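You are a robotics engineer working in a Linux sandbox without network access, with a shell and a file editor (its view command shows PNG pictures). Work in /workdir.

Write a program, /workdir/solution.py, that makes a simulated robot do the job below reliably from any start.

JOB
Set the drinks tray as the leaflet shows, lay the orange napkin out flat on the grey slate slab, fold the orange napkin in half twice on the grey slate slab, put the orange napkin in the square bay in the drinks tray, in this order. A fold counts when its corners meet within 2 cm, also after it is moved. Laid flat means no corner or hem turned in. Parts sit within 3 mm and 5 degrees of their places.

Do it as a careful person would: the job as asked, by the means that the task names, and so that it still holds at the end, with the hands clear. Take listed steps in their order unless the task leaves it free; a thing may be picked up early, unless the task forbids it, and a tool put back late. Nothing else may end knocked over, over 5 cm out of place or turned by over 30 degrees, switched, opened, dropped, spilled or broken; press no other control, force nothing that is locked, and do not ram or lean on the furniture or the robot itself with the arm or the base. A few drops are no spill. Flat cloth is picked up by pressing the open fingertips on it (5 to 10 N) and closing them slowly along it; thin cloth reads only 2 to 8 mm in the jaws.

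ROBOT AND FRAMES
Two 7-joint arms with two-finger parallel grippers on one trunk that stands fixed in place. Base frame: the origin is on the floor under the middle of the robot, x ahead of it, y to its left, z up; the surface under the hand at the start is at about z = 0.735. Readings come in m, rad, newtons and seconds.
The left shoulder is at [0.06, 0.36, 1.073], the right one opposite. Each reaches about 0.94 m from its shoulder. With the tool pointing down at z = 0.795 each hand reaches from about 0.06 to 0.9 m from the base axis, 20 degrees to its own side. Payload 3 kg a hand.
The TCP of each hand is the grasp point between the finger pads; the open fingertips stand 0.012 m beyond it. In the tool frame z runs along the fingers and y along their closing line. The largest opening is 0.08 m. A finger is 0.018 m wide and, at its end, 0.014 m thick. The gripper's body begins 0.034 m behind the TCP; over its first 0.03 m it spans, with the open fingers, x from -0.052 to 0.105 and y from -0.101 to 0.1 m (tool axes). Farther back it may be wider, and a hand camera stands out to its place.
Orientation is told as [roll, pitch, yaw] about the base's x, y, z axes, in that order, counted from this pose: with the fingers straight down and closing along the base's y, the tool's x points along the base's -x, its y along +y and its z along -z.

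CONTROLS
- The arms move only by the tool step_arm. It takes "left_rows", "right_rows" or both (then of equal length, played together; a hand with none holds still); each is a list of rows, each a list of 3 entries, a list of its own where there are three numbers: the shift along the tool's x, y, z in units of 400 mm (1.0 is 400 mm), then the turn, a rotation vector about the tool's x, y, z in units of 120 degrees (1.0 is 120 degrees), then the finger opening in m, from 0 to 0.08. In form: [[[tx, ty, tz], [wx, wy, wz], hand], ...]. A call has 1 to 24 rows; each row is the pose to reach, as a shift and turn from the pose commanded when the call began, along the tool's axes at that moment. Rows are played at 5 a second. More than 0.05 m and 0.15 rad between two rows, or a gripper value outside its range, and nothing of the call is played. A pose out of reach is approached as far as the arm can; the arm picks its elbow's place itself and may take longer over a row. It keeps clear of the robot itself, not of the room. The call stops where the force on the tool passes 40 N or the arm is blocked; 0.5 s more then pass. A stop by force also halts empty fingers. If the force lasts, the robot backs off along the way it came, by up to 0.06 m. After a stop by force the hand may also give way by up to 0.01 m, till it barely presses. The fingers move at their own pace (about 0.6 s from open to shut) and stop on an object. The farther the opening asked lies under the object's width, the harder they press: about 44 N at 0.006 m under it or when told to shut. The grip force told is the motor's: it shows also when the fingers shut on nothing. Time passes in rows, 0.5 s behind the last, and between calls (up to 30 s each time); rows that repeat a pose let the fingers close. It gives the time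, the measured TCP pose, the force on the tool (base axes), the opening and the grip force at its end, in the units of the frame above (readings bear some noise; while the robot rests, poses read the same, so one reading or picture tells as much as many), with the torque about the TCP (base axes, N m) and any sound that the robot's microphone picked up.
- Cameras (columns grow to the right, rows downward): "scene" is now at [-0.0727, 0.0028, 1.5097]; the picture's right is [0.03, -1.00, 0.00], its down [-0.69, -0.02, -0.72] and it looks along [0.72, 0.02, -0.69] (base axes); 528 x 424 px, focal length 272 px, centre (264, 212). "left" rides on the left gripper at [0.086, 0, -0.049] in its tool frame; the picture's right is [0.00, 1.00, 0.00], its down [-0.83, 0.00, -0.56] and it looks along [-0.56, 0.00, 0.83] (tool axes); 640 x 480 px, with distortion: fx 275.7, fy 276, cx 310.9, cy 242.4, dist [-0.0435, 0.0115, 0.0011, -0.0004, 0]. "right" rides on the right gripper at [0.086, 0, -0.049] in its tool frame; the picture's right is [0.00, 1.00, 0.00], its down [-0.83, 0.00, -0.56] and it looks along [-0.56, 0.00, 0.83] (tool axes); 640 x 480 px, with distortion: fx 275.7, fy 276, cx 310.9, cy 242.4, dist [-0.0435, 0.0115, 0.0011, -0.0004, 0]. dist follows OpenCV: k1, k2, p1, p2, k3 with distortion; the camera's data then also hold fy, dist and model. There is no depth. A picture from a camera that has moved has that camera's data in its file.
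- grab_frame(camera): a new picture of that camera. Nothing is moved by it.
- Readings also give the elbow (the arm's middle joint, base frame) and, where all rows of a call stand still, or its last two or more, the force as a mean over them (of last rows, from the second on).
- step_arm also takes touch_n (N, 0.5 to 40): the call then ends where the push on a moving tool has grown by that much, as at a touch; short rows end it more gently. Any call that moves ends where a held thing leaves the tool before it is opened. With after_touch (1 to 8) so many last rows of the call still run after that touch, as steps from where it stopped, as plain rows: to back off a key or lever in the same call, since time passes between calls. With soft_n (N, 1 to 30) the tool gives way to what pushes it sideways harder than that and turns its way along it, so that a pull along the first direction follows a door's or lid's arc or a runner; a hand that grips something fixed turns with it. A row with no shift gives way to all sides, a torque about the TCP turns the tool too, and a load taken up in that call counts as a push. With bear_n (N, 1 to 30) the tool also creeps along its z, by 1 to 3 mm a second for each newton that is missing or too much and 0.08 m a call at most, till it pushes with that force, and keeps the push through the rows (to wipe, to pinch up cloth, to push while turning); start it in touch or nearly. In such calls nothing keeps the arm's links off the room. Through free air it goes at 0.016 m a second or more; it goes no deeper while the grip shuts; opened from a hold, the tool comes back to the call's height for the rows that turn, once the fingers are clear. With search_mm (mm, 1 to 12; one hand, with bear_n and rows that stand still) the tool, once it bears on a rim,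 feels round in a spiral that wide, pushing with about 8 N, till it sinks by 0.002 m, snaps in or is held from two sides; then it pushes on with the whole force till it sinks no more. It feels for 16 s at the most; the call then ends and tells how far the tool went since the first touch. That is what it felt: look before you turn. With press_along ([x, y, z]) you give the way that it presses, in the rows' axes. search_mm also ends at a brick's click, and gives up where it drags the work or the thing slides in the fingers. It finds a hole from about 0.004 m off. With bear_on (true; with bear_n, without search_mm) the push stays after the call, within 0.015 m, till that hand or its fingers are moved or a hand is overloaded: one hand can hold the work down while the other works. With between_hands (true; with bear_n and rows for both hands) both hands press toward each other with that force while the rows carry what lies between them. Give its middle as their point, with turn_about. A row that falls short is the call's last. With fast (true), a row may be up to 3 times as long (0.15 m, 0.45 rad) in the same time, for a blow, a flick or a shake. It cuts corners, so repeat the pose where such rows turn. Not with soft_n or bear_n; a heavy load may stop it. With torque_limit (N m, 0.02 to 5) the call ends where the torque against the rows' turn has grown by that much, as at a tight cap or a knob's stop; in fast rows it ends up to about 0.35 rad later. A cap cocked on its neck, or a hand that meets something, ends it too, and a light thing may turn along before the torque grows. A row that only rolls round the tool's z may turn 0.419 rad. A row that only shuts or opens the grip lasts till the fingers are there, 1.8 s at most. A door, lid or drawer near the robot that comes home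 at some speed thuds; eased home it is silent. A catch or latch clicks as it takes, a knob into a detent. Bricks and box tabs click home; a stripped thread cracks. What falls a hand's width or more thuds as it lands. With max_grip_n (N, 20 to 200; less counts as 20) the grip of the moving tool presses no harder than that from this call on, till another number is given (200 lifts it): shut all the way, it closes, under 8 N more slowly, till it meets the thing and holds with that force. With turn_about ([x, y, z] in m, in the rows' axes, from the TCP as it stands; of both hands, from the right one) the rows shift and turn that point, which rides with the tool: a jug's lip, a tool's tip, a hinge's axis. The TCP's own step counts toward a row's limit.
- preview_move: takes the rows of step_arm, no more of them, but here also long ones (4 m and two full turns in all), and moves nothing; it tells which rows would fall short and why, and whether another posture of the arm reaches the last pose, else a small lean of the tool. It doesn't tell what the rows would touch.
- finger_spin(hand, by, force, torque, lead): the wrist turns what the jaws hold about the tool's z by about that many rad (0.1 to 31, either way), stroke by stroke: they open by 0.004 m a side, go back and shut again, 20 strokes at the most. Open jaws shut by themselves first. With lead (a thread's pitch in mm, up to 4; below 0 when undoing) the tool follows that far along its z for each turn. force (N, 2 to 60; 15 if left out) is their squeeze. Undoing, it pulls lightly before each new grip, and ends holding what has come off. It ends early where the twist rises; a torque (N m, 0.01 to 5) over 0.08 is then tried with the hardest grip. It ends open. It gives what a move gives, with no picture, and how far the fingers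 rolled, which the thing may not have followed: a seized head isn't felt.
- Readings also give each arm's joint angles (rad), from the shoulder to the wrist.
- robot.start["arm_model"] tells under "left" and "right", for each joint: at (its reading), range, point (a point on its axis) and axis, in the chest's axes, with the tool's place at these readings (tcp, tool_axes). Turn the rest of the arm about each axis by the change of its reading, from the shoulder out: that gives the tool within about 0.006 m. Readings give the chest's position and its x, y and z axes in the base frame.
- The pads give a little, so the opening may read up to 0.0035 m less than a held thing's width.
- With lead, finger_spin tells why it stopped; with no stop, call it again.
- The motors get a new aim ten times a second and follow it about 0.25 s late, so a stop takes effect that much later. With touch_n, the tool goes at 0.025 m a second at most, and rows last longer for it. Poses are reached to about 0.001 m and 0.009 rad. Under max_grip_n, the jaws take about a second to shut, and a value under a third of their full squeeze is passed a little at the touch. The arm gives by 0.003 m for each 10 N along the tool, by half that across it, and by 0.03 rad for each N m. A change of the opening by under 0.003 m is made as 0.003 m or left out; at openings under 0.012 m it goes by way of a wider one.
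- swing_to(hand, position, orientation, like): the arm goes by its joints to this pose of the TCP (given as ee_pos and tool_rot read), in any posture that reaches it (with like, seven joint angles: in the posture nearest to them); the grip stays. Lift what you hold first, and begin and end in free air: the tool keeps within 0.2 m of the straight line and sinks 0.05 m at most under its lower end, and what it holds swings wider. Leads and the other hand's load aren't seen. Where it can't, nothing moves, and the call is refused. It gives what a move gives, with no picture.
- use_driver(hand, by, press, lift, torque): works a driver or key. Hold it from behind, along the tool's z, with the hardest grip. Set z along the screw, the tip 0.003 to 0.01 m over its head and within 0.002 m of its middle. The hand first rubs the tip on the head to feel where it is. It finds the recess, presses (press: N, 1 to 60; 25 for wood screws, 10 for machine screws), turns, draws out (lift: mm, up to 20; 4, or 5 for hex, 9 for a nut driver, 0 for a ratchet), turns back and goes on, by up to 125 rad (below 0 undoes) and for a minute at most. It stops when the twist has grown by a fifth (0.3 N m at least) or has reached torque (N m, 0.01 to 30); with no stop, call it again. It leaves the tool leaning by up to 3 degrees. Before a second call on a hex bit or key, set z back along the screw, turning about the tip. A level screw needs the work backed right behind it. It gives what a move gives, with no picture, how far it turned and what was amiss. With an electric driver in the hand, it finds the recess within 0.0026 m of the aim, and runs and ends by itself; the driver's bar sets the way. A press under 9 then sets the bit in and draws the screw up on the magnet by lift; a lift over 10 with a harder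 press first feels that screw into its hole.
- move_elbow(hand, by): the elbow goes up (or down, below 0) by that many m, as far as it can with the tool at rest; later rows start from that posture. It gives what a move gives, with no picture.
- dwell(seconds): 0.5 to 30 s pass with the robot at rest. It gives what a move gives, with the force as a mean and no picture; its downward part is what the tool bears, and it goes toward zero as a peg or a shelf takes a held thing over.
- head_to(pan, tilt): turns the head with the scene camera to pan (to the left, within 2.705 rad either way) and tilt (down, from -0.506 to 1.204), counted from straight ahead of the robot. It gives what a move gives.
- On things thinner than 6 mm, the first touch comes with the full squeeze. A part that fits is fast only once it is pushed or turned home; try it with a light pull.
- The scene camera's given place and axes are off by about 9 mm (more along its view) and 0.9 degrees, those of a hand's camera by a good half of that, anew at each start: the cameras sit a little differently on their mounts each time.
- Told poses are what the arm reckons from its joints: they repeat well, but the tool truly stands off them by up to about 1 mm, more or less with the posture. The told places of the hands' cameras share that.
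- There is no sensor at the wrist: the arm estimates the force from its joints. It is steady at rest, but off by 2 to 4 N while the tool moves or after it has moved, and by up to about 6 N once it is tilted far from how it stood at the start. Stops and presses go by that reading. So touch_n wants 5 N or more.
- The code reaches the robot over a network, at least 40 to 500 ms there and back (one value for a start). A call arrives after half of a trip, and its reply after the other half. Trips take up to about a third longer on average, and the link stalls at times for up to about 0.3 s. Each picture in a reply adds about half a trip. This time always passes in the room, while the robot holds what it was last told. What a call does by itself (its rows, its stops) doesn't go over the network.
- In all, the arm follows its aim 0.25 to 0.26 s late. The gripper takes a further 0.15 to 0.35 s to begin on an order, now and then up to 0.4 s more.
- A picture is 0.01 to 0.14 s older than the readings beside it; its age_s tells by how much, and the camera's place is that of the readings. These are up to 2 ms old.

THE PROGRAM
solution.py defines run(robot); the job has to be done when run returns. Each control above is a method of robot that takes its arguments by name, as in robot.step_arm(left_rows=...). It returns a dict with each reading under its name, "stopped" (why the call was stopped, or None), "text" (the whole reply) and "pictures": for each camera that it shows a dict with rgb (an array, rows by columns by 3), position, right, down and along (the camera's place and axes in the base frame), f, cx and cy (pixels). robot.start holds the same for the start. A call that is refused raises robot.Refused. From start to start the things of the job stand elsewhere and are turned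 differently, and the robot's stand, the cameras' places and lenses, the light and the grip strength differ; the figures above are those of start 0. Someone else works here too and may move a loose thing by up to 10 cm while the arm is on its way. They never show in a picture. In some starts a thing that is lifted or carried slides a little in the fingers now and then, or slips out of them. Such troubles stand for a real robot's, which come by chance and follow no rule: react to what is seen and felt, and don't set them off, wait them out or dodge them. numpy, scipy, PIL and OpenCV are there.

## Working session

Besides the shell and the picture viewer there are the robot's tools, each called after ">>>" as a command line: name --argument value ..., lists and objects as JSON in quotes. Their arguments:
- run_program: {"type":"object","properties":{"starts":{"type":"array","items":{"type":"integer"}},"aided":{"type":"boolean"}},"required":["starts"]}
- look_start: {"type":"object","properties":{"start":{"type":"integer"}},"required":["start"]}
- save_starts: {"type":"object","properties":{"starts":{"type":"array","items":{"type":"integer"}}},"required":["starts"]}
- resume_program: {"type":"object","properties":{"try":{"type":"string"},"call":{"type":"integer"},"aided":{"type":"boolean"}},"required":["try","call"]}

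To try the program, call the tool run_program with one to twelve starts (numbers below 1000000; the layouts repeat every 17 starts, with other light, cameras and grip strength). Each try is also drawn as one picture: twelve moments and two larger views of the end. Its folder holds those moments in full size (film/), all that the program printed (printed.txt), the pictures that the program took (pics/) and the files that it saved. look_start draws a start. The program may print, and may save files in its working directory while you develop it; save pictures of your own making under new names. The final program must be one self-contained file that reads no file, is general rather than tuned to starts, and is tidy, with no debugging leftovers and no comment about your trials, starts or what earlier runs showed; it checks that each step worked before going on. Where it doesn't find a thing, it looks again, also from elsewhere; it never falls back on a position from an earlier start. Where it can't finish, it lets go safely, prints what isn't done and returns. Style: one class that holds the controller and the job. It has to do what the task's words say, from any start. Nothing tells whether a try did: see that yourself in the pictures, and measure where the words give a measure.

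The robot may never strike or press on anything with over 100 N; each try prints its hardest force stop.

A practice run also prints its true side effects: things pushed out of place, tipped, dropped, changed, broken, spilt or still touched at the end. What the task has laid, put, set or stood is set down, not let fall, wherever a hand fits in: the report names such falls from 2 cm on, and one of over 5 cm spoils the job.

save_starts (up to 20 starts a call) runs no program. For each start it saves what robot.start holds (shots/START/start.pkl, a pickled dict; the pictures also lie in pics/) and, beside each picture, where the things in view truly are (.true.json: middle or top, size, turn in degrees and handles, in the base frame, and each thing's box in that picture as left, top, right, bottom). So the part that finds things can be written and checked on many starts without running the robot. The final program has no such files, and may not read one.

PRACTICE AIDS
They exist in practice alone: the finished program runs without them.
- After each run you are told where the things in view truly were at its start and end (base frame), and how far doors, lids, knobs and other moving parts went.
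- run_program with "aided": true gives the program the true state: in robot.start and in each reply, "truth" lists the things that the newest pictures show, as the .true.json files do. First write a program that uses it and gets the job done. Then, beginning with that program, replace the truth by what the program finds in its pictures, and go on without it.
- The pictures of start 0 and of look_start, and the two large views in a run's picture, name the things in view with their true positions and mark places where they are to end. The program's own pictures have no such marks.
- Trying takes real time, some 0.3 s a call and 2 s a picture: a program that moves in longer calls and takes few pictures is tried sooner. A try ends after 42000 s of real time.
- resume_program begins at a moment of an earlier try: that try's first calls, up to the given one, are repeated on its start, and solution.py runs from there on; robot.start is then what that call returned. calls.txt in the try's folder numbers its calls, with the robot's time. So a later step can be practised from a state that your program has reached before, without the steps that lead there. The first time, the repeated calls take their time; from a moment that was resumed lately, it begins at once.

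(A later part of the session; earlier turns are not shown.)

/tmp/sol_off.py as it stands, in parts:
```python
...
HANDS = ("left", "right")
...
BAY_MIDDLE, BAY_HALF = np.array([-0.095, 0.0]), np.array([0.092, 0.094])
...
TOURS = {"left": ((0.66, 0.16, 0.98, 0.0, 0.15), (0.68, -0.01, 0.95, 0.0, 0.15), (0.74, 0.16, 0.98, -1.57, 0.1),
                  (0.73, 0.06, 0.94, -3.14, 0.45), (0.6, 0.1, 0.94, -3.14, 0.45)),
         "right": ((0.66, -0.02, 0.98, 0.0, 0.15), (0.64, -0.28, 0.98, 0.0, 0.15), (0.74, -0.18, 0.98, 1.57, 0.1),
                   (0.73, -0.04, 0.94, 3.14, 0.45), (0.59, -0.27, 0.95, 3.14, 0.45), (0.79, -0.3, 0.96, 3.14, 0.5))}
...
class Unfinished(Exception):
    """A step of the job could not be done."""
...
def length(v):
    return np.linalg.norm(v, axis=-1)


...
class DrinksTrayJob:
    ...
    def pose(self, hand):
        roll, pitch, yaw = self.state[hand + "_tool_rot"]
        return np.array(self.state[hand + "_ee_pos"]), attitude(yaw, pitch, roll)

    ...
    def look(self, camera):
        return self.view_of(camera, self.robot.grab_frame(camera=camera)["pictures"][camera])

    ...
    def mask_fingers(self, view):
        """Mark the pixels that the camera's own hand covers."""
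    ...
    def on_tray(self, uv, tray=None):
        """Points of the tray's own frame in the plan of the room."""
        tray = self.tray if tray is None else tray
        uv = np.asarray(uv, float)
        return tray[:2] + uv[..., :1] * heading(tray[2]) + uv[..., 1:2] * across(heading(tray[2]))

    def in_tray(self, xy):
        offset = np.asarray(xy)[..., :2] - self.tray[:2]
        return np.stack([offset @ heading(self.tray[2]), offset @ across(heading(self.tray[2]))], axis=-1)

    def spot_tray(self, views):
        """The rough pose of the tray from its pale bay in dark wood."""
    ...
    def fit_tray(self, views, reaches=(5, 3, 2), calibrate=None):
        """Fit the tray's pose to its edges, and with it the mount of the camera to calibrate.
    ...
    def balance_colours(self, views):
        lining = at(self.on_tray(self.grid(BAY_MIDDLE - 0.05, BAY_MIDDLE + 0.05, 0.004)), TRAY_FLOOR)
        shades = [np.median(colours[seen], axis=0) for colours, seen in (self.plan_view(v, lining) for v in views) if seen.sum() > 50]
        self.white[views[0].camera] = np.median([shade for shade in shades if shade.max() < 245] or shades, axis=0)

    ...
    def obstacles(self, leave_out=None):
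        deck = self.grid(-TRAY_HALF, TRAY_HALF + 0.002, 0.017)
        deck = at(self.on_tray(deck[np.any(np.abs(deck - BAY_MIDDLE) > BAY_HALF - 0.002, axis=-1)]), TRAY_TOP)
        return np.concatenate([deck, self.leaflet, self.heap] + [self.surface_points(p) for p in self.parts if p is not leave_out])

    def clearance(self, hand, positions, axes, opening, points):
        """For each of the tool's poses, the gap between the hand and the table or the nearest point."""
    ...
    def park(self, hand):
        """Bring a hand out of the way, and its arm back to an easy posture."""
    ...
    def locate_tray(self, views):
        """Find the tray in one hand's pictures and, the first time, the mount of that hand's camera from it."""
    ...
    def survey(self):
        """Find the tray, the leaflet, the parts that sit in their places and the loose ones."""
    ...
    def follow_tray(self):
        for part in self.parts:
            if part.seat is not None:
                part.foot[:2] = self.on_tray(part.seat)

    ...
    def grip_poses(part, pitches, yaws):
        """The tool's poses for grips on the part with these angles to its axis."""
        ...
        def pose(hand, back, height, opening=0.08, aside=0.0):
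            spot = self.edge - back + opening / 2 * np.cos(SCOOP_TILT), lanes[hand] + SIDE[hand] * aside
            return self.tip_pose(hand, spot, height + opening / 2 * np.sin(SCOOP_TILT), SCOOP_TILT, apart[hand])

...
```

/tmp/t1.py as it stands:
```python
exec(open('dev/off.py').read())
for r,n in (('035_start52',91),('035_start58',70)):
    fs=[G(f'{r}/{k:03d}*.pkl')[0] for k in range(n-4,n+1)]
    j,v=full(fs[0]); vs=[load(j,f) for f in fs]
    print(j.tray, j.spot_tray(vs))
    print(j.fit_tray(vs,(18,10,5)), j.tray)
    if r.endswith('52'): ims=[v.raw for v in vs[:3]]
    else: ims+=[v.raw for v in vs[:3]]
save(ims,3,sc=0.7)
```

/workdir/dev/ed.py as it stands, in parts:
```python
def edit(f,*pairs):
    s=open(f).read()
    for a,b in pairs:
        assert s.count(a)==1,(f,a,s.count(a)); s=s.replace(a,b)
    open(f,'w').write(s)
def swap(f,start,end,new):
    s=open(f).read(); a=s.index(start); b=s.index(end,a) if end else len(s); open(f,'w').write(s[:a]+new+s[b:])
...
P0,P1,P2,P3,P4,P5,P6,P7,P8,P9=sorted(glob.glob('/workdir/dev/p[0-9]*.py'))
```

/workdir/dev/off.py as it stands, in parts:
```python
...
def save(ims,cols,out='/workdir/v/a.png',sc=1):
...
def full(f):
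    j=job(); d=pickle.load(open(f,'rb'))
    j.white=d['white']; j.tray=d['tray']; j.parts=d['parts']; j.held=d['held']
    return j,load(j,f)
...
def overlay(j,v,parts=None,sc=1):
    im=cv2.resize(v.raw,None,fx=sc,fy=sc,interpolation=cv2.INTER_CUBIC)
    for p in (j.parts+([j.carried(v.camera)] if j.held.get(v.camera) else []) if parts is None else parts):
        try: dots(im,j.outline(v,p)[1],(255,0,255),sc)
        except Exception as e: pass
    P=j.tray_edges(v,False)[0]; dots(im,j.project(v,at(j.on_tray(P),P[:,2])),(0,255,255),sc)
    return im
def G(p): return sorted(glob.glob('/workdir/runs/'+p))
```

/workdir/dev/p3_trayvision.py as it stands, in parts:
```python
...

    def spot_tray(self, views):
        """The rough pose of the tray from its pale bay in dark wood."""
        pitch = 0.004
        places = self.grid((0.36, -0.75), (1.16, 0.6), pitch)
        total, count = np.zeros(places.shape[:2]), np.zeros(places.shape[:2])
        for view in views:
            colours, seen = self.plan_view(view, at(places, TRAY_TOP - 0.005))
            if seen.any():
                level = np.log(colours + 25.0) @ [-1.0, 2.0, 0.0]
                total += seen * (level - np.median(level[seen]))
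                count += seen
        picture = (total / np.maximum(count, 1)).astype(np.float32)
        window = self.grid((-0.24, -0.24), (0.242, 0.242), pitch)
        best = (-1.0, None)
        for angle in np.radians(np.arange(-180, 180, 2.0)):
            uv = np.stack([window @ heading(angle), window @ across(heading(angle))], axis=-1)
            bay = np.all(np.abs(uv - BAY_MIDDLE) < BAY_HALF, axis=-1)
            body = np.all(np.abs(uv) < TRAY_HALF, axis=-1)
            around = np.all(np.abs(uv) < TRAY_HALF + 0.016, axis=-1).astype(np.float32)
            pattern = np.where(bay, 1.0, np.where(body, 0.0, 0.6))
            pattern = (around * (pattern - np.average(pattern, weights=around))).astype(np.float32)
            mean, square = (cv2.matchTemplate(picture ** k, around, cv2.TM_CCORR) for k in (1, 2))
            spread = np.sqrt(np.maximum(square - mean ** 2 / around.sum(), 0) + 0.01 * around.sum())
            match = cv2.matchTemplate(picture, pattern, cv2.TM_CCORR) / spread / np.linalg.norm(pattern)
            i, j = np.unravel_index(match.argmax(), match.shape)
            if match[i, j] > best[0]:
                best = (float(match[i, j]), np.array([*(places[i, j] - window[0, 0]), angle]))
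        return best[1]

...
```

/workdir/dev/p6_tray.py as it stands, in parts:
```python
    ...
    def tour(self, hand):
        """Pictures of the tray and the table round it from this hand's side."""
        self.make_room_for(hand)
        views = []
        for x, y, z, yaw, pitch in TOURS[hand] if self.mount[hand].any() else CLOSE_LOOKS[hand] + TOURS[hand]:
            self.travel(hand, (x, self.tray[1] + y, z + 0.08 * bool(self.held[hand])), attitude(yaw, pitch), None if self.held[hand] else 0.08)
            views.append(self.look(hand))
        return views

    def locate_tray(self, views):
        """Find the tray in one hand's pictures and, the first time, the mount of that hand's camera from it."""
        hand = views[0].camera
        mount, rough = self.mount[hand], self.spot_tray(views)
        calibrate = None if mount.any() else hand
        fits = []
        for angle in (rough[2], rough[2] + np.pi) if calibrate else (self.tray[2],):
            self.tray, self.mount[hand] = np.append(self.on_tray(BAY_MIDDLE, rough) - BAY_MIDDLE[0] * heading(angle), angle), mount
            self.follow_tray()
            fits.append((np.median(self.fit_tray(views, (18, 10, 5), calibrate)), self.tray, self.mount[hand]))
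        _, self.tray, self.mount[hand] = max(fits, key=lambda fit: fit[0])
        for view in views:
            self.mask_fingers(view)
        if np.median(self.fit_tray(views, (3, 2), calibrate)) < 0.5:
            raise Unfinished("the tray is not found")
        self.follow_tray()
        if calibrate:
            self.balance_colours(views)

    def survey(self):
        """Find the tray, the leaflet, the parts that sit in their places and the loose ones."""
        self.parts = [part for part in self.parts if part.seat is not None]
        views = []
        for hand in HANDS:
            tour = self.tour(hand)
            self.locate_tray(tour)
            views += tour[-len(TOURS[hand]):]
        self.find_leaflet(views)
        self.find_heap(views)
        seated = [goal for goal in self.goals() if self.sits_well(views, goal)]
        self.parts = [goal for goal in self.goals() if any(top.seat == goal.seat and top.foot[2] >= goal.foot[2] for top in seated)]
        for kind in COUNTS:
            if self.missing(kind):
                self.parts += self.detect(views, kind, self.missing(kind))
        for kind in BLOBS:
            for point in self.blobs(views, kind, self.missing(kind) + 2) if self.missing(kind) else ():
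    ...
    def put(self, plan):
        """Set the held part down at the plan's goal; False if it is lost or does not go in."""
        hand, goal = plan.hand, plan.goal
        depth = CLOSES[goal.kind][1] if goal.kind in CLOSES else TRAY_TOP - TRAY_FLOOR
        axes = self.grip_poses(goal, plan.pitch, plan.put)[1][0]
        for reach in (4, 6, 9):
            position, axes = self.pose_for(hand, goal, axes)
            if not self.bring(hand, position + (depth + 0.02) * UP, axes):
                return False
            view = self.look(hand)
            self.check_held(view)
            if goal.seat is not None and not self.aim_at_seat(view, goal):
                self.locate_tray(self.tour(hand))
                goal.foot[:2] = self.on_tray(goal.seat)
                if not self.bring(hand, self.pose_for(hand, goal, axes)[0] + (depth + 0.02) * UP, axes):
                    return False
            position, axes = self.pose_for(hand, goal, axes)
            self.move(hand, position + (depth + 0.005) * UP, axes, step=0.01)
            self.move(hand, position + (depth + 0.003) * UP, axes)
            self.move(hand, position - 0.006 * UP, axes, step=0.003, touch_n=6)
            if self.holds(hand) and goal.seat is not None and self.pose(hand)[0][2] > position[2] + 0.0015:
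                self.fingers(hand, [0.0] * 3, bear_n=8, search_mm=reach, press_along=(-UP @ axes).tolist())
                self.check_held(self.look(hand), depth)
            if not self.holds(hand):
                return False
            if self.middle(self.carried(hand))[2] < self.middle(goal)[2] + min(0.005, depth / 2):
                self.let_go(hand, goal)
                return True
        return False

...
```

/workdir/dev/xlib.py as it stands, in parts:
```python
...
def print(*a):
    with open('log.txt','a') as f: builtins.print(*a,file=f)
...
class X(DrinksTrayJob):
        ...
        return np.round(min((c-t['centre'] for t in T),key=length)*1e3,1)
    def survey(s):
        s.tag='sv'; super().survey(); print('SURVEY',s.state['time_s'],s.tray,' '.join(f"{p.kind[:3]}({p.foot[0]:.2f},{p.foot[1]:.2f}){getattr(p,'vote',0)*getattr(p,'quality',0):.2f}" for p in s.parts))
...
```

View /workdir/v/a.png

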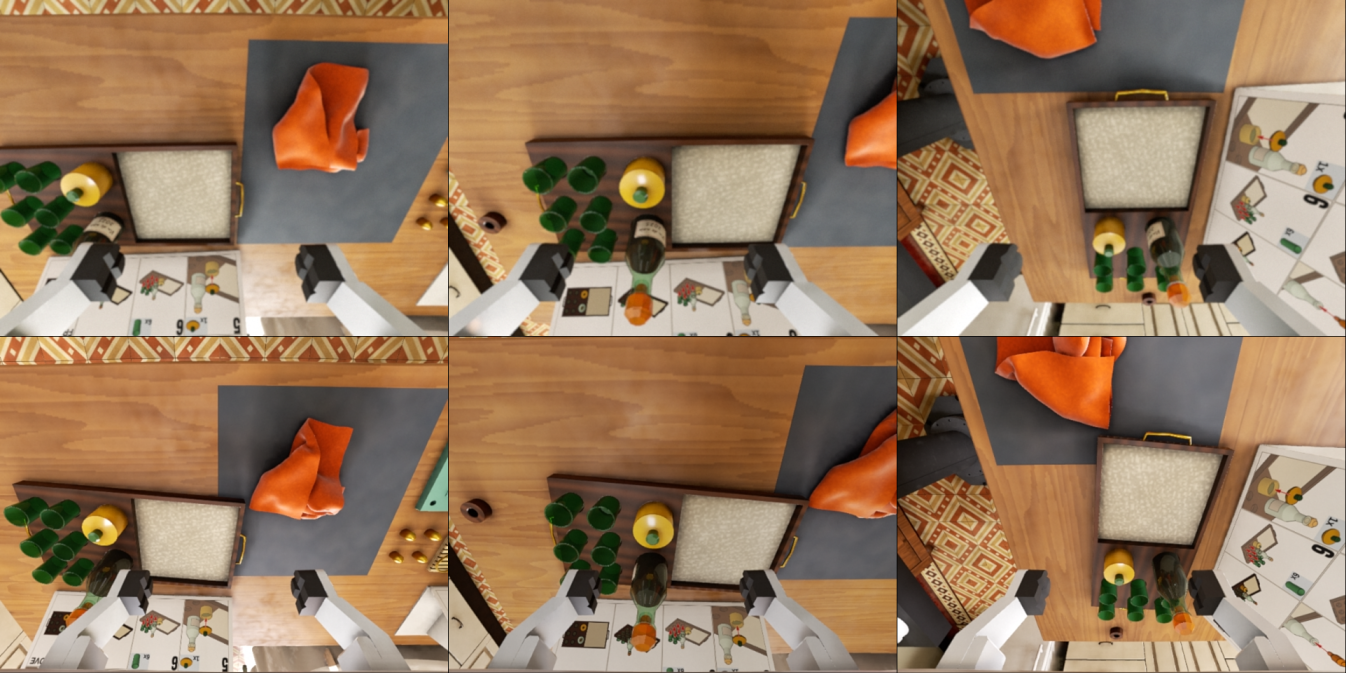

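```bash
cd /workdir && cat dev/ed.py && cat > /tmp/e.py <<'E'
exec(open('dev/ed.py').read())
edit(P3,('''    def spot_tray(self, views):
        """The rough pose of the tray from its pale bay in dark wood."""''','''    def spot_tray(self, views, near=None):
        """The rough pose of the tray from its pale bay in dark wood, anywhere or near a given pose."""'''),
('''        for angle in np.radians(np.arange(-180, 180, 2.0)):''','''        for angle in np.radians(np.arange(-180, 180, 2.0)) if near is None else near[2] + np.radians(np.arange(-40, 41, 2.0)):'''),
('''            i, j = np.unravel_index(match.argmax(), match.shape)
            if match[i, j] > best[0]:
                best = (float(match[i, j]), np.array([*(places[i, j] - window[0, 0]), angle]))''','''            centres = places[:match.shape[0], :match.shape[1]] - window[0, 0]
            if near is not None:
                match *= length(centres - near[:2]) < 0.13
            if match.max() > best[0]:
                best = (float(match.max()), np.append(centres.reshape(-1, 2)[match.argmax()], angle))'''))
swap(P6,'    def locate_tray(','    def survey(','''    def locate_tray(self, views):
        """Find the tray in one hand's pictures and, the first time, the mount of that hand's camera from it."""
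        hand = views[0].camera
        mount = self.mount[hand]
        calibrate = None if mount.any() else hand
        rough = self.spot_tray(views, None if calibrate else self.tray)
        flipped = np.append(self.on_tray(2 * BAY_MIDDLE, rough), rough[2] + np.pi)
        fits = []
        for guess in (self.tray, rough, flipped) if calibrate else (self.tray, rough):
            self.tray, self.mount[hand] = guess, mount
            self.follow_tray()
            fits.append((np.median(self.fit_tray(views, (18, 10, 5), calibrate)), self.tray, self.mount[hand]))
        _, self.tray, self.mount[hand] = max(fits, key=lambda fit: fit[0])
        for view in views:
            self.mask_fingers(view)
        found = np.median(self.fit_tray(views, (3, 2), calibrate)) > 0.5
        self.follow_tray()
        if not found:
            self.mount[hand] = mount
        elif calibrate:
            self.balance_colours(views)
        return found

    def find_tray(self, hand):
        """The pictures of a tour that shows the tray; the head looks for it anew if a tour does not."""
        for _ in range(3):
            views = self.tour(hand)
            if self.locate_tray(views):
                return views[-len(TOURS[hand]):]
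            self.park(hand)
            self.tray = self.spot_tray([self.look("scene")])
            self.follow_tray()
        raise Unfinished("the tray is not found")

''')
edit(P6,('''        views = []
        for hand in HANDS:
            tour = self.tour(hand)
            self.locate_tray(tour)
            views += tour[-len(TOURS[hand]):]
''','''        views = self.find_tray("left") + self.find_tray("right")
'''),('self.locate_tray(self.tour(hand))','self.find_tray(hand)'))
E
python3 /tmp/e.py; sed -i 's/j.spot_tray(vs))/j.spot_tray(vs,j.tray))/' /tmp/t1.py; python3 /tmp/t1.py; cat dev/lp.py dev/lf.sh dev/lg.sh; grep -v '^   fit\|^   tray' runs/035_start64/log.txt | cut -c1-210 | head -90
```

```text
def edit(f,*pairs):
    s=open(f).read()
    for a,b in pairs:
        assert s.count(a)==1,(f,a,s.count(a)); s=s.replace(a,b)
    open(f,'w').write(s)
def swap(f,start,end,new):
    s=open(f).read(); a=s.index(start); b=s.index(end,a) if end else len(s); open(f,'w').write(s[:a]+new+s[b:])
import glob
P0,P1,P2,P3,P4,P5,P6,P7,P8,P9=sorted(glob.glob('/workdir/dev/p[0-9]*.py'))
[ 0.7836 -0.0587 -1.5522] [ 0.78   -0.054  -1.5522]
[np.float64(0.8269230769230769), np.float64(0.9086021505376344), np.float64(0.9580152671755725), np.float64(0.9463087248322147), np.float64(0.7368421052631579)] [ 0.7828 -0.0588 -1.5541]
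[ 0.7971 -0.0612 -1.6612] [ 0.792  -0.058  -1.6612]
[np.float64(0.8549222797927462), np.float64(0.7371428571428571), np.float64(0.8366533864541833), np.float64(0.8922558922558923), np.float64(0.8909090909090909)] [ 0.7971 -0.0617 -1.6632]
import sys,re
for r in sys.argv[1:]:
    print('\n==',r,end=''); on=False
    for l in open(f'/workdir/runs/{r}/log.txt'):
        on|=l.startswith('INIT') or l.startswith('CRASH')
        w=l.split()
        if not on or not w: continue
        if w[0]=='SHOT':
            if w[2]=='top': print(f'\n{w[1]}:{w[5] if "open" in l else ""}',end=' ')
        elif w[0]=='NAP': print(''.join(re.findall(r'\[.*?\]',l)[0][1:-1].split()),end=' ')
        elif w[0]=='pinch': print('p%.1f'%(1e3*float(re.findall(r'\] ([\d.]+) ([\d.]+) ',l)[-1][0])),end=' ')
        elif w[0]=='DO': print(w[1][:4].upper(),end=' ')
        elif w[0] in('REL','NOTE'): pass
        elif w[0]=='C': print(l[l.index('gaps')+4:].strip(),end=' ')
        elif w[0]=='SPAN': print('S'+w[1][2:],end=' ')
        elif w[0]=='MISHAP': f=re.findall(r"'(\w+)'",l); print('MIS',*[h for h in('left','right') if h in l],'>'.join(x for x in f if x not in('spread_napkin','open_out','f')).replace('check_',''),end=' ')
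        elif w[0][0]=='!':
            if 'changed by as' not in l: print(w[0][:2]+('(lost)' if 'held thing' in l else '(arm)' if 'other arm' in l else '(reach)' if 'reach' in l else '(force)' if 'force' in l else '(?)'),end=' ')
        else: print(re.sub(r'(\.\d{3})\d+',r'\1',l.strip())[:150],end=' ')
print()
#!/bin/bash
grep -v '^SHOT\|^pinch\|changed by as\|^INIT' /workdir/runs/$1/log.txt | sed 's/array//g' | cut -c1-${2:-170}
#!/bin/bash
# unusual lines of a run's log
for r in "$@"; do echo "== $r"; grep -v "changed by as\|^   tray\|^   fit\|take True\|^PLAN.*cost [0-3]\.[0-9].*\]  [0-9]\|put True \[ *-\?[012]\.[0-9]\? \+-\?[012]\.[0-9]\? \+-\?[012]\.[0-9]\? *\]" runs/$r/log.txt | sed 's/stopped in row/row/; s/ hand out of reach, approached as far as the arm can//' | cut -c1-${W:-215}; done
SURVEY 66.6 [ 0.7986 -0.1037  1.5991] pot(0.56,-0.46)0.76 lid(0.52,-0.32)0.77 gla(0.72,-0.36)0.71 gla(0.64,-0.25)0.69 gla(0.64,-0.14)0.69 gla(0.61,-0.38)0.67 gla(0.54,-0.02)0.67 gla(0.62,0.01)0.55 dec(0.84,-0.4
PLAN decanter right cost 1.0 [ 0. 45. 68.] [ 0.8403 -0.4068  0.735 ] [ 0.7516 -0.0691  0.744 ]  66.6
 take True 87.1 86.5 [0.8405, -0.406, 0.8475] [0.002, -0.003, 0.787] [-1.7, 0.8, 2.0] 0.0255 26.3  []
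  !right [0.5 0.2 5. ] 95.0 96.7 [0.7519, -0.0688, 0.8555] [0.006, -0.007, 1.175] [-0.5, -0.3, -3.6] 0.0255 26.0 stopped in row 8 (right hand): the force on the tool changed by as muc []
 put True [-0.5 -1.5  1. ] 97.5 98.6 [0.7516, -0.0693, 0.8954] [0.006, -0.007, 1.175] [-0.9, 0.1, -1.6] 0.0355 0.0  []
PLAN stopper right cost 2.3 [10. 75. 68.] [ 0.7512 -0.5013  0.735 ] [ 0.7505 -0.0695  0.857 ]  97.5
 take True 109.0 110.7 [0.7512, -0.5023, 0.7669] [-0.002, 0.173, 1.313] [-0.8, 0.1, -0.5] 0.0289 26.3  []
  !right [0.3 0.7 9.1] 118.0 120.5 [0.7513, -0.0696, 0.892] [0.002, 0.171, 1.178] [-1.0, 1.4, -0.4] 0.0289 25.4 stopped in row 9 (right hand): the force on the tool changed by as muc []
  !right [ 0.3  0.1 -4.3] 135.3 142.5 [0.7516, -0.0695, 0.8877] [0.0, 0.176, 1.187] [-1.7, -1.9, 7.5] 0.0289 25.9  []
 put True [-1.5 -0.8  0.7] 138.5 146.0 [0.7512, -0.0695, 0.9239] [0.002, 0.176, 1.18] [-1.2, 0.6, -1.4] 0.0366 0.0  []
PLAN pot right cost 2.8 [  15.  -98. -142.] [ 0.5568 -0.4588  0.735 ] [ 0.8465 -0.0664  0.744 ]  138.5
 take True 153.1 160.1 [0.5573, -0.4593, 0.7818] [-0.005, 0.264, -1.7] [-2.0, -1.1, 0.0] 0.0559 26.5  []
  !right [-0.   0.6  5. ] 169.7 180.4 [0.8478, -0.0669, 0.7898] [-0.007, 0.265, -2.487] [-1.3, -0.1, 1.1] 0.0559 25.8 stopped in row 8 (right hand): the force on the tool changed by as muc []
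 put True [0.7 0.3 1.1] 172.0 182.2 [0.8472, -0.0671, 0.829] [-0.007, 0.264, -2.487] [-1.3, -1.3, -0.3] 0.0636 0.0  []
PLAN lid right cost 1.8 [  18. -180. -150.] [ 0.525  -0.3157  0.735 ] [ 0.8477 -0.0667  0.7862]  172.0
 take True 184.2 194.0 [0.5248, -0.316, 0.7665] [0.002, 0.304, -3.139] [-0.6, -0.2, 0.5] 0.0166 23.8  []
  !right [ 0.2 -0.1  4. ] 193.7 204.1 [0.8472, -0.067, 0.8157] [0.009, 0.302, -2.609] [0.2, -1.5, 1.1] 0.0166 23.8 stopped in row 5 (right hand): the force on the tool changed by as muc []
 put True [-0.4 -1.   2.8] 195.9 206.0 [0.847, -0.0674, 0.856] [0.009, 0.302, -2.618] [-0.5, -1.3, 0.1] 0.0244 0.0  []
PLAN glass left cost 5.5 [-30. -15.  -7.] [ 0.5379 -0.0165  0.735 ] [0.8597 0.0034 0.744 ]  195.9
 take True 232.7 259.6 [0.5414, -0.0169, 0.7846] [-0.005, -0.524, -0.258] [1.6, 3.3, 0.7] 0.0377 25.8  []
  !left [ 0.6 -0.2  6.4] 241.5 270.8 [0.8606, 0.0047, 0.794] [-0.004, -0.524, -0.127] [1.2, 2.3, 1.8] 0.0374 24.4 stopped in row 8 (left hand): the force on the tool changed by as much []
 put True [1.9 0.9 1.1] 244.0 273.1 [0.8599, 0.0045, 0.8338] [-0.004, -0.524, -0.127] [1.3, 2.6, -1.1] 0.0451 0.1  []
PLAN glass left cost 2.4 [-20. -53. -45.] [0.6152 0.0079 0.735 ] [0.8593 0.0609 0.744 ]  244.0
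 take True 274.2 315.5 [0.6178, 0.005, 0.7839] [0.01, -0.349, -0.922] [0.9, 2.2, -0.1] 0.0355 25.8  []
  !left [ 1.  -0.4  5.1] 281.9 325.4 [0.8599, 0.059, 0.792] [0.012, -0.353, -0.794] [4.7, 2.9, 0.4] 0.0355 25.8 stopped in row 8 (left hand): the force on the tool changed by as much []
 put True [ 1.5 -2.1  1.1] 284.4 327.5 [0.8591, 0.0593, 0.8318] [0.012, -0.353, -0.794] [0.8, 2.1, -1.2] 0.0455 0.1  []
PLAN glass right cost 2.3 [   7.  158. -158.] [ 0.6448 -0.1372  0.735 ] [0.7964 0.0017 0.744 ]  284.4
 take True 311.0 350.6 [0.6448, -0.1371, 0.7839] [0.004, 0.126, 2.749] [-2.4, -0.5, 3.3] 0.0374 25.7  []
  !right [ 1.  -0.2  6.2] 320.1 361.2 [0.7965, 0.0027, 0.7931] [0.007, 0.129, -2.745] [-1.3, -0.7, 0.2] 0.0374 24.9 stopped in row 7 (right hand): the force on the tool changed by as muc []
 put True [ 0.1 -2.   1.1] 322.6 363.0 [0.7961, 0.0022, 0.8334] [0.007, 0.129, -2.747] [-1.3, -1.7, -0.1] 0.0451 0.1  []
PLAN glass right cost 2.5 [  15.  172. -135.] [ 0.6131 -0.3847  0.735 ] [0.7936 0.058  0.744 ]  322.6
 take True 337.1 379.5 [0.6143, -0.3847, 0.7841] [-0.005, 0.257, 3.007] [-2.4, -0.4, 0.8] 0.0374 25.8  []
  !right [ 0.4 -0.3  5.2] 348.2 390.1 [0.7939, 0.0592, 0.7923] [-0.002, 0.257, -2.356] [-0.9, 0.0, 0.7] 0.037 25.2 stopped in row 8 (right hand): the force on the tool changed by as muc []
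 put True [ 0.  -1.6  1.1] 350.9 391.9 [0.7928, 0.0593, 0.8319] [-0.002, 0.257, -2.356] [-2.0, -0.7, 0.0] 0.0451 0.1  []
PLAN glass right cost 1.5 [ 20. 150. 158.] [ 0.6448 -0.2495  0.735 ] [0.7308 0.0004 0.744 ]  350.9
 take True 366.0 409.5 [0.6444, -0.2486, 0.7846] [0.004, 0.349, 2.613] [-2.0, -0.9, 0.5] 0.0359 25.4  []
  !right [ -86.3 -250.6   55.9] 367.5 410.9 [0.6444, -0.2494, 0.8825] [0.002, 0.345, 2.616] [-0.7, 0.3, -0.1] 0.0007 0.0 stopped in row 4 (right hand): the held thing left the tool; the comma []
 put False [-64.2  -3.6   1.1] 368.5 411.6 [0.6444, -0.2493, 0.8824] [0.002, 0.347, 2.616] [-0.5, 0.7, -0.1] 0.0 20.4  []
  !left [-4.1  2.8  6.8] 383.2 420.6 [0.6759, -0.1108, 0.9568] [0.0, 0.148, 0.002] [-0.6, 0.2, 0.0] 0.0799 0.0  ['left hand out of reach, approached as far as the arm can: row 10 (row 10: the arm is stretched; 
TUMBLED 73 glass [ 0.67   -0.1751  0.753 ] [0.3496 0.9367 0.022 ] q 0.74 v 0.97 [-0.8  0.6  0.6] tilt 89 89 8
SURVEY 440.6 [ 0.7982 -0.1041  1.6001] dec(0.75,-0.07)0.00 sto(0.75,-0.07)0.00 pot(0.85,-0.07)0.00 lid(0.85,-0.07)0.00 gla(0.86,0.00)0.00 gla(0.86,0.06)0.00 gla(0.80,0.00)0.00 gla(0.79,0.06)0.00 gla(0.72,-0.36)
PLAN glass right cost 1.5 [ 20. 142. 158.] [ 0.7214 -0.358   0.735 ] [ 0.7312 -0.      0.744 ]  440.6
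 take True 457.2 489.0 [0.7213, -0.3576, 0.7841] [0.002, 0.354, 2.487] [-2.1, -1.8, 0.1] 0.0359 25.6  []
  !right [-0.3  0.3  4.9] 467.1 501.5 [0.7316, -0.0001, 0.792] [0.002, 0.354, 2.751] [-2.1, -0.5, 0.1] 0.0359 25.9 stopped in row 8 (right hand): the force on the tool changed by as muc []
 put True [-1.2 -0.8  1.1] 469.6 503.7 [0.7311, -0.0002, 0.8316] [0.002, 0.354, 2.752] [-2.1, -1.0, 0.4] 0.0451 0.0  []
PLAN glass right cost 4.8 [-68.  75. 135.] [ 0.6587 -0.2067  0.752 ] [ 0.6192 -0.1041  0.7538] RELAY [-0.7071  0.7071  0.    ] 469.6
  !right [ 1.  -0.5 18.1] 492.0 534.5 [0.6771, -0.1639, 0.7749] [0.103, 0.368, 1.253] [-1.2, 0.0, -0.8] 0.0529 0.1 stopped in row 7 (right hand): the force on the tool changed by as muc []
 take False 492.0 534.5 [0.6771, -0.1639, 0.7749] [0.103, 0.368, 1.253] [-1.2, 0.0, -0.8] 0.0529 0.1 stopped in row 7 (right hand): the force on the tool changed by as muc []
  !left [-3.7  3.7  7.9] 505.8 544.8 [0.6763, -0.1112, 0.9579] [-0.002, 0.145, 0.007] [-0.2, -0.2, 0.2] 0.0799 0.2  ['left hand out of reach, approached as far as the arm can: row 10 (row 10: the arm is stretch
TUMBLED 93 glass [ 0.67   -0.1775  0.753 ] [0.3452 0.9385 0.001 ] q 0.73 v 0.96 [-1.   1.1  0.4] tilt 90 89 6
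SURVEY 562.6 [ 0.7982 -0.1035  1.6008] dec(0.75,-0.07)0.00 sto(0.75,-0.07)0.00 pot(0.85,-0.07)0.00 lid(0.85,-0.07)0.00 gla(0.86,0.00)0.00 gla(0.86,0.06)0.00 gla(0.80,0.00)0.00 gla(0.79,0.06)0.00 gla(0.73,0.00)0
PLAN glass right cost 5.6 [ -70.   75. -180.] [ 0.6587 -0.2064  0.7524] [ 0.6271 -0.0035  0.7538] RELAY [-1. -0.  0.] 562.6
  !right [ 0.7 -0.3 18.4] 588.5 637.4 [0.6763, -0.163, 0.7746] [0.096, 0.344, 1.251] [-2.3, 0.8, -1.2] 0.0529 0.1 stopped in row 8 (right hand): the force on the tool changed by as muc []
 take False 588.5 637.4 [0.6763, -0.163, 0.7746] [0.096, 0.344, 1.251] [-2.3, 0.8, -1.2] 0.0529 0.1 stopped in row 8 (right hand): the force on the tool changed by as muc []
  !left [-4.   3.5  7.4] 602.2 646.6 [0.676, -0.11, 0.9574] [-0.002, 0.148, 0.0] [-0.8, 0.9, -0.4] 0.0799 0.1  ['left hand out of reach, approached as far as the arm can: row 10 (row 10: the arm is stretched; s
TUMBLED 108 glass [ 0.67   -0.1749  0.753 ] [0.352  0.9352 0.0384] q 0.74 v 0.97 [-0.8  0.7  0.4] tilt 88 89 5
SURVEY 660.4 [ 0.7983 -0.1039  1.6003] dec(0.75,-0.07)0.00 sto(0.75,-0.07)0.00 pot(0.85,-0.07)0.00 lid(0.85,-0.07)0.00 gla(0.86,0.00)0.00 gla(0.86,0.06)0.00 gla(0.80,0.00)0.00 gla(0.79,0.06)0.00 gla(0.73,0.00)0
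PLAN glass right cost 5.7 [-68.  75. 135.] [ 0.6587 -0.2067  0.7514] [ 0.6192 -0.1031  0.7538] RELAY [-0.7071  0.7071  0.    ] 660.4
  !right [-0.2  0.4 18. ] 685.0 731.1 [0.6759, -0.1625, 0.7749] [0.106, 0.349, 1.246] [-1.5, 2.0, -0.4] 0.0529 0.1 stopped in row 7 (right hand): the force on the tool changed by as muc []
 take False 685.0 731.1 [0.6759, -0.1625, 0.7749] [0.106, 0.349, 1.246] [-1.5, 2.0, -0.4] 0.0529 0.1 stopped in row 7 (right hand): the force on the tool changed by as muc []
  !left [-5.1  4.4 13.5] 698.6 740.4 [0.6749, -0.1095, 0.9635] [0.005, 0.148, 0.004] [0.5, 0.1, 0.0] 0.0799 0.2  ['left hand out of reach, approached as far as the arm can: row 10 (row 10: the arm is stretched;
TUMBLED 123 glass [ 0.67   -0.1776  0.753 ] [0.3464 0.9381 0.0054] q 0.73 v 0.97 [-0.9  0.8  0.2] tilt 90 89 5
SURVEY 754.9 [ 0.7984 -0.1036  1.6005] dec(0.75,-0.07)0.00 sto(0.75,-0.07)0.00 pot(0.85,-0.07)0.00 lid(0.85,-0.07)0.00 gla(0.86,0.00)0.00 gla(0.86,0.06)0.00 gla(0.80,0.00)0.00 gla(0.79,0.06)0.00 gla(0.73,0.00)0
PLAN glass right cost 5.8 [ -70.   75. -180.] [ 0.6587 -0.2066  0.7521] [ 0.6271 -0.0036  0.7538] RELAY [-1. -0.  0.] 754.9
  !right [-0.3  0.3 18.6] 779.5 824.0 [0.6753, -0.1634, 0.7747] [0.094, 0.346, 1.249] [0.0, 1.2, -0.2] 0.0529 0.0 stopped in row 8 (right hand): the force on the tool changed by as muc []
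 take False 779.5 824.1 [0.6753, -0.1634, 0.7747] [0.094, 0.346, 1.249] [0.0, 1.2, -0.2] 0.0529 0.0 stopped in row 8 (right hand): the force on the tool changed by as muc []
  !left [-4.   5.  14.9] 793.4 833.9 [0.676, -0.1086, 0.9649] [0.0, 0.148, 0.006] [0.6, -0.3, 0.1] 0.0799 0.1  ['left hand out of reach, approached as far as the arm can: row 10 (row 10: the arm is stretched; s
TUMBLED 138 glass [ 0.67   -0.1778  0.753 ] [0.348  0.9368 0.0362] q 0.76 v 0.97 [-0.9  0.8  0. ] tilt 88 89 6
SURVEY 852.1 [ 0.7981 -0.1038  1.601 ] dec(0.75,-0.07)0.00 sto(0.75,-0.07)0.00 pot(0.85,-0.07)0.00 lid(0.85,-0.07)0.00 gla(0.86,0.00)0.00 gla(0.86,0.06)0.00 gla(0.79,0.00)0.00 gla(0.79,0.06)0.00 gla(0.73,0.00)0
PLAN glass right cost 5.3 [-68.  75. 135.] [ 0.6587 -0.2065  0.7511] [ 0.6192 -0.103   0.7538] RELAY [-0.7071  0.7071  0.    ] 852.1
  !right [ 0.1  0.2 18. ] 881.4 927.7 [0.6758, -0.1624, 0.7745] [0.096, 0.356, 1.253] [-0.7, 0.5, -0.4] 0.0529 0.2 stopped in row 8 (right hand): the force on the tool changed by as muc []
 take False 881.4 927.7 [0.6758, -0.1624, 0.7745] [0.096, 0.356, 1.253] [-0.7, 0.5, -0.4] 0.0529 0.2 stopped in row 8 (right hand): the force on the tool changed by as muc []
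  !left [-4.3  3.8 13. ] 895.0 937.4 [0.6757, -0.11, 0.963] [-0.005, 0.15, -0.002] [1.6, -0.6, -0.5] 0.0799 0.0  ['left hand out of reach, approached as far as the arm can: row 10 (row 10: the arm is stretched;
TUMBLED 153 glass [ 0.673  -0.1779  0.753 ] [0.3455 0.9384 0.0011] q 0.76 v 0.97 [-0.9  0.3  1. ] tilt 90 89 5
SURVEY 950.2 [ 0.7983 -0.1039  1.6001] dec(0.75,-0.07)0.00 sto(0.75,-0.07)0.00 pot(0.85,-0.07)0.00 lid(0.85,-0.07)0.00 gla(0.86,0.00)0.00 gla(0.86,0.06)0.00 gla(0.80,0.00)0.00 gla(0.79,0.06)0.00 gla(0.73,0.00)0
PLAN glass right cost 6.2 [-68.  75. 135.] [ 0.6588 -0.2072  0.753 ] [ 0.6192 -0.1031  0.7538] RELAY [-0.7071  0.7071  0.    ] 950.2
  !right [ 1.   0.1 17.6] 974.4 1017.9 [0.6768, -0.1627, 0.7743] [0.091, 0.387, 1.26] [-0.8, 1.5, 0.2] 0.0529 0.0 stopped in row 9 (right hand): the force on the tool changed by as muc []
 take False 974.4 1017.9 [0.6768, -0.1627, 0.7743] [0.091, 0.387, 1.26] [-0.8, 1.5, 0.2] 0.0529 0.0 stopped in row 9 (right hand): the force on the tool changed by as muc []
  !left [ -62.2 -169.5  -29.9] 989.2 1030.1 [0.6778, -0.1134, 0.9501] [-0.009, 0.141, -0.005] [0.1, 0.6, 0.7] 0.0799 0.1  ['left hand out of reach, approached as far as the arm can: row 1 (row 1: the arm is str
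TUMBLED 168 glass [ 0.67   -0.1751  0.753 ] [0.3447 0.9387 0.0058] q 0.73 v 0.97 [-1.   0.6  0.2] tilt 90 89 8
SURVEY 1045.2 [ 0.7982 -0.1041  1.6007] dec(0.75,-0.07)0.00 sto(0.75,-0.07)0.00 pot(0.85,-0.07)0.00 lid(0.85,-0.07)0.00 gla(0.86,0.00)0.00 gla(0.86,0.06)0.00 gla(0.80,0.00)0.00 gla(0.79,0.06)0.00 gla(0.73,-0.00
PLAN glass right cost 5.5 [ -70.   75. -180.] [ 0.6586 -0.2069  0.752 ] [ 0.6271 -0.0041  0.7538] RELAY [-1. -0.  0.] 1045.2
  !right [-0.6 -0.  18.3] 1077.5 1126.1 [0.6758, -0.1629, 0.7744] [0.091, 0.346, 1.248] [-1.1, 1.6, -0.5] 0.0529 0.0 stopped in row 7 (right hand): the force on the tool changed by as muc []
 take False 1077.5 1126.1 [0.6758, -0.1629, 0.7744] [0.091, 0.346, 1.248] [-1.1, 1.6, -0.5] 0.0529 0.0 stopped in row 7 (right hand): the force on the tool changed by as muc []
  !left [-5.8  4.1 14.5] 1091.3 1135.9 [0.6742, -0.11, 0.9645] [0.0, 0.15, 0.0] [-0.5, 0.2, 0.5] 0.0799 0.0  ['left hand out of reach, approached as far as the arm can: row 10 (row 10: the arm is stretched; sho
TUMBLED 183 glass [ 0.67   -0.1749  0.753 ] [0.3492 0.9367 0.0255] q 0.74 v 0.97 [-0.8  0.9 -0.1] tilt 89 89 6
SURVEY 1152.5 [ 0.7982 -0.1039  1.6005] dec(0.75,-0.07)0.00 sto(0.75,-0.07)0.00 pot(0.85,-0.07)0.00 lid(0.85,-0.07)0.00 gla(0.86,0.00)0.00 gla(0.86,0.06)0.00 gla(0.80,0.00)0.00 gla(0.79,0.06)0.00 gla(0.73,0.00)
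PLAN glass right cost 5.0 [-68.  75. 135.] [ 0.6587 -0.2065  0.7512] [ 0.6192 -0.103   0.7538] RELAY [-0.7071  0.7071  0.    ] 1152.5
  !right [ 0.2  0.5 18.7] 1178.4 1224.1 [0.676, -0.162, 0.7748] [0.101, 0.369, 1.251] [-1.9, 1.8, -0.3] 0.0529 0.1 stopped in row 8 (right hand): the force on the tool changed by as muc []
 take False 1178.4 1224.1 [0.676, -0.162, 0.7748] [0.101, 0.369, 1.251] [-1.9, 1.8, -0.3] 0.0529 0.1 stopped in row 8 (right hand): the force on the tool changed by as muc []
```

```bash
cd /workdir && cat > /tmp/t2.py <<'E'
exec(open('dev/off.py').read())
fs=G('035_start64/07[1-3]*.pkl')+G('035_start64/09[3-6]*.pkl'); print(fs)
ims=[]
for f in fs[:3]+fs[4:5]:
    j,v=full(f); ims.append(overlay(j,v))
save(ims,2,sc=0.9)
j,v=full(fs[4]); p=[q for q in j.parts if q.kind=='glass' and q.seat is None][0]
print(p.foot,p.axis,j.in_tray(p.foot),j.in_tray(p.foot+0.054*p.axis))
pos,ax=j.grip_poses(p,np.radians(-70),np.radians(75)); print(pos,ax)
print(j.clearance('right',pos,ax,0.053,j.obstacles(p)))
for s in(-1,1):
    c=np.array([(x,s*(0.0265+y),0.012) for x in(-.009,.009) for y in (0,.014)]); c=pos[0]+c@ax[0].T; print(np.c_[j.in_tray(c),c[:,2]])
E
python3 /tmp/t2.py; cat dev/p4_partvision.py | grep -n 'def '
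```

```text
['/workdir/runs/035_start64/071sv.pkl', '/workdir/runs/035_start64/072sv.pkl', '/workdir/runs/035_start64/073sv.pkl', '/workdir/runs/035_start64/093sv.pkl', '/workdir/runs/035_start64/094tglass.pkl', '/workdir/runs/035_start64/095sv.pkl', '/workdir/runs/035_start64/096sv.pkl']
[ 0.6587 -0.2064  0.7524] [0.3452 0.9385 0.001 ] [-0.0987  0.1425] [-0.0486  0.1224]
[[ 0.6754 -0.1618  0.7562]] [[[-0.2954 -0.9347 -0.1975]
  [-0.8929  0.3437 -0.2908]
  [ 0.3397  0.0905 -0.9362]]]
[0.0031]
[[-0.06    0.0996  0.7395]
 [-0.0652  0.0866  0.7382]
 [-0.0759  0.1054  0.7456]
 [-0.0811  0.0924  0.7443]]
[[-0.0403  0.1485  0.7443]
 [-0.0351  0.1615  0.7455]
 [-0.0562  0.1543  0.7504]
 [-0.051   0.1673  0.7516]]
4:    def part(kind, foot, axis=UP, seat=None):
8:    def to_room(part, local):
12:    def paint_part(self, view, canvas, part, value, grow=0.0):
20:    def unhidden(self, view, subject=None):
31:    def colour_maps(self, view):
45:    def votes(self, views, marks, places):
63:    def outline(self, view, part):
96:    def shifted(self, part, freedoms, amounts):
101:    def middle(part):
105:    def pivoting(part, centre, about):
109:    def outline_terms(self, view, free, part, freedoms, above):
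116:    def shift_onto_edges(self, views, masks, part, span, freedoms, above=0.0):
134:    def snap_to_edges(self, views, masks, part, reach, freedoms, above=0.0):
150:    def fit_part(self, views, part, span, freedoms=SLIDING, above=0.0):
158:    def colour_vote(self, views, part):
166:    def fit_tumbled(self, views, kind, centre):
181:    def search_area(self):
184:    def detect(self, views, kind, count):
203:    def blobs(self, views, kind, count):
220:    def find_leaflet(self, views):
239:    def find_heap(self, views):
```

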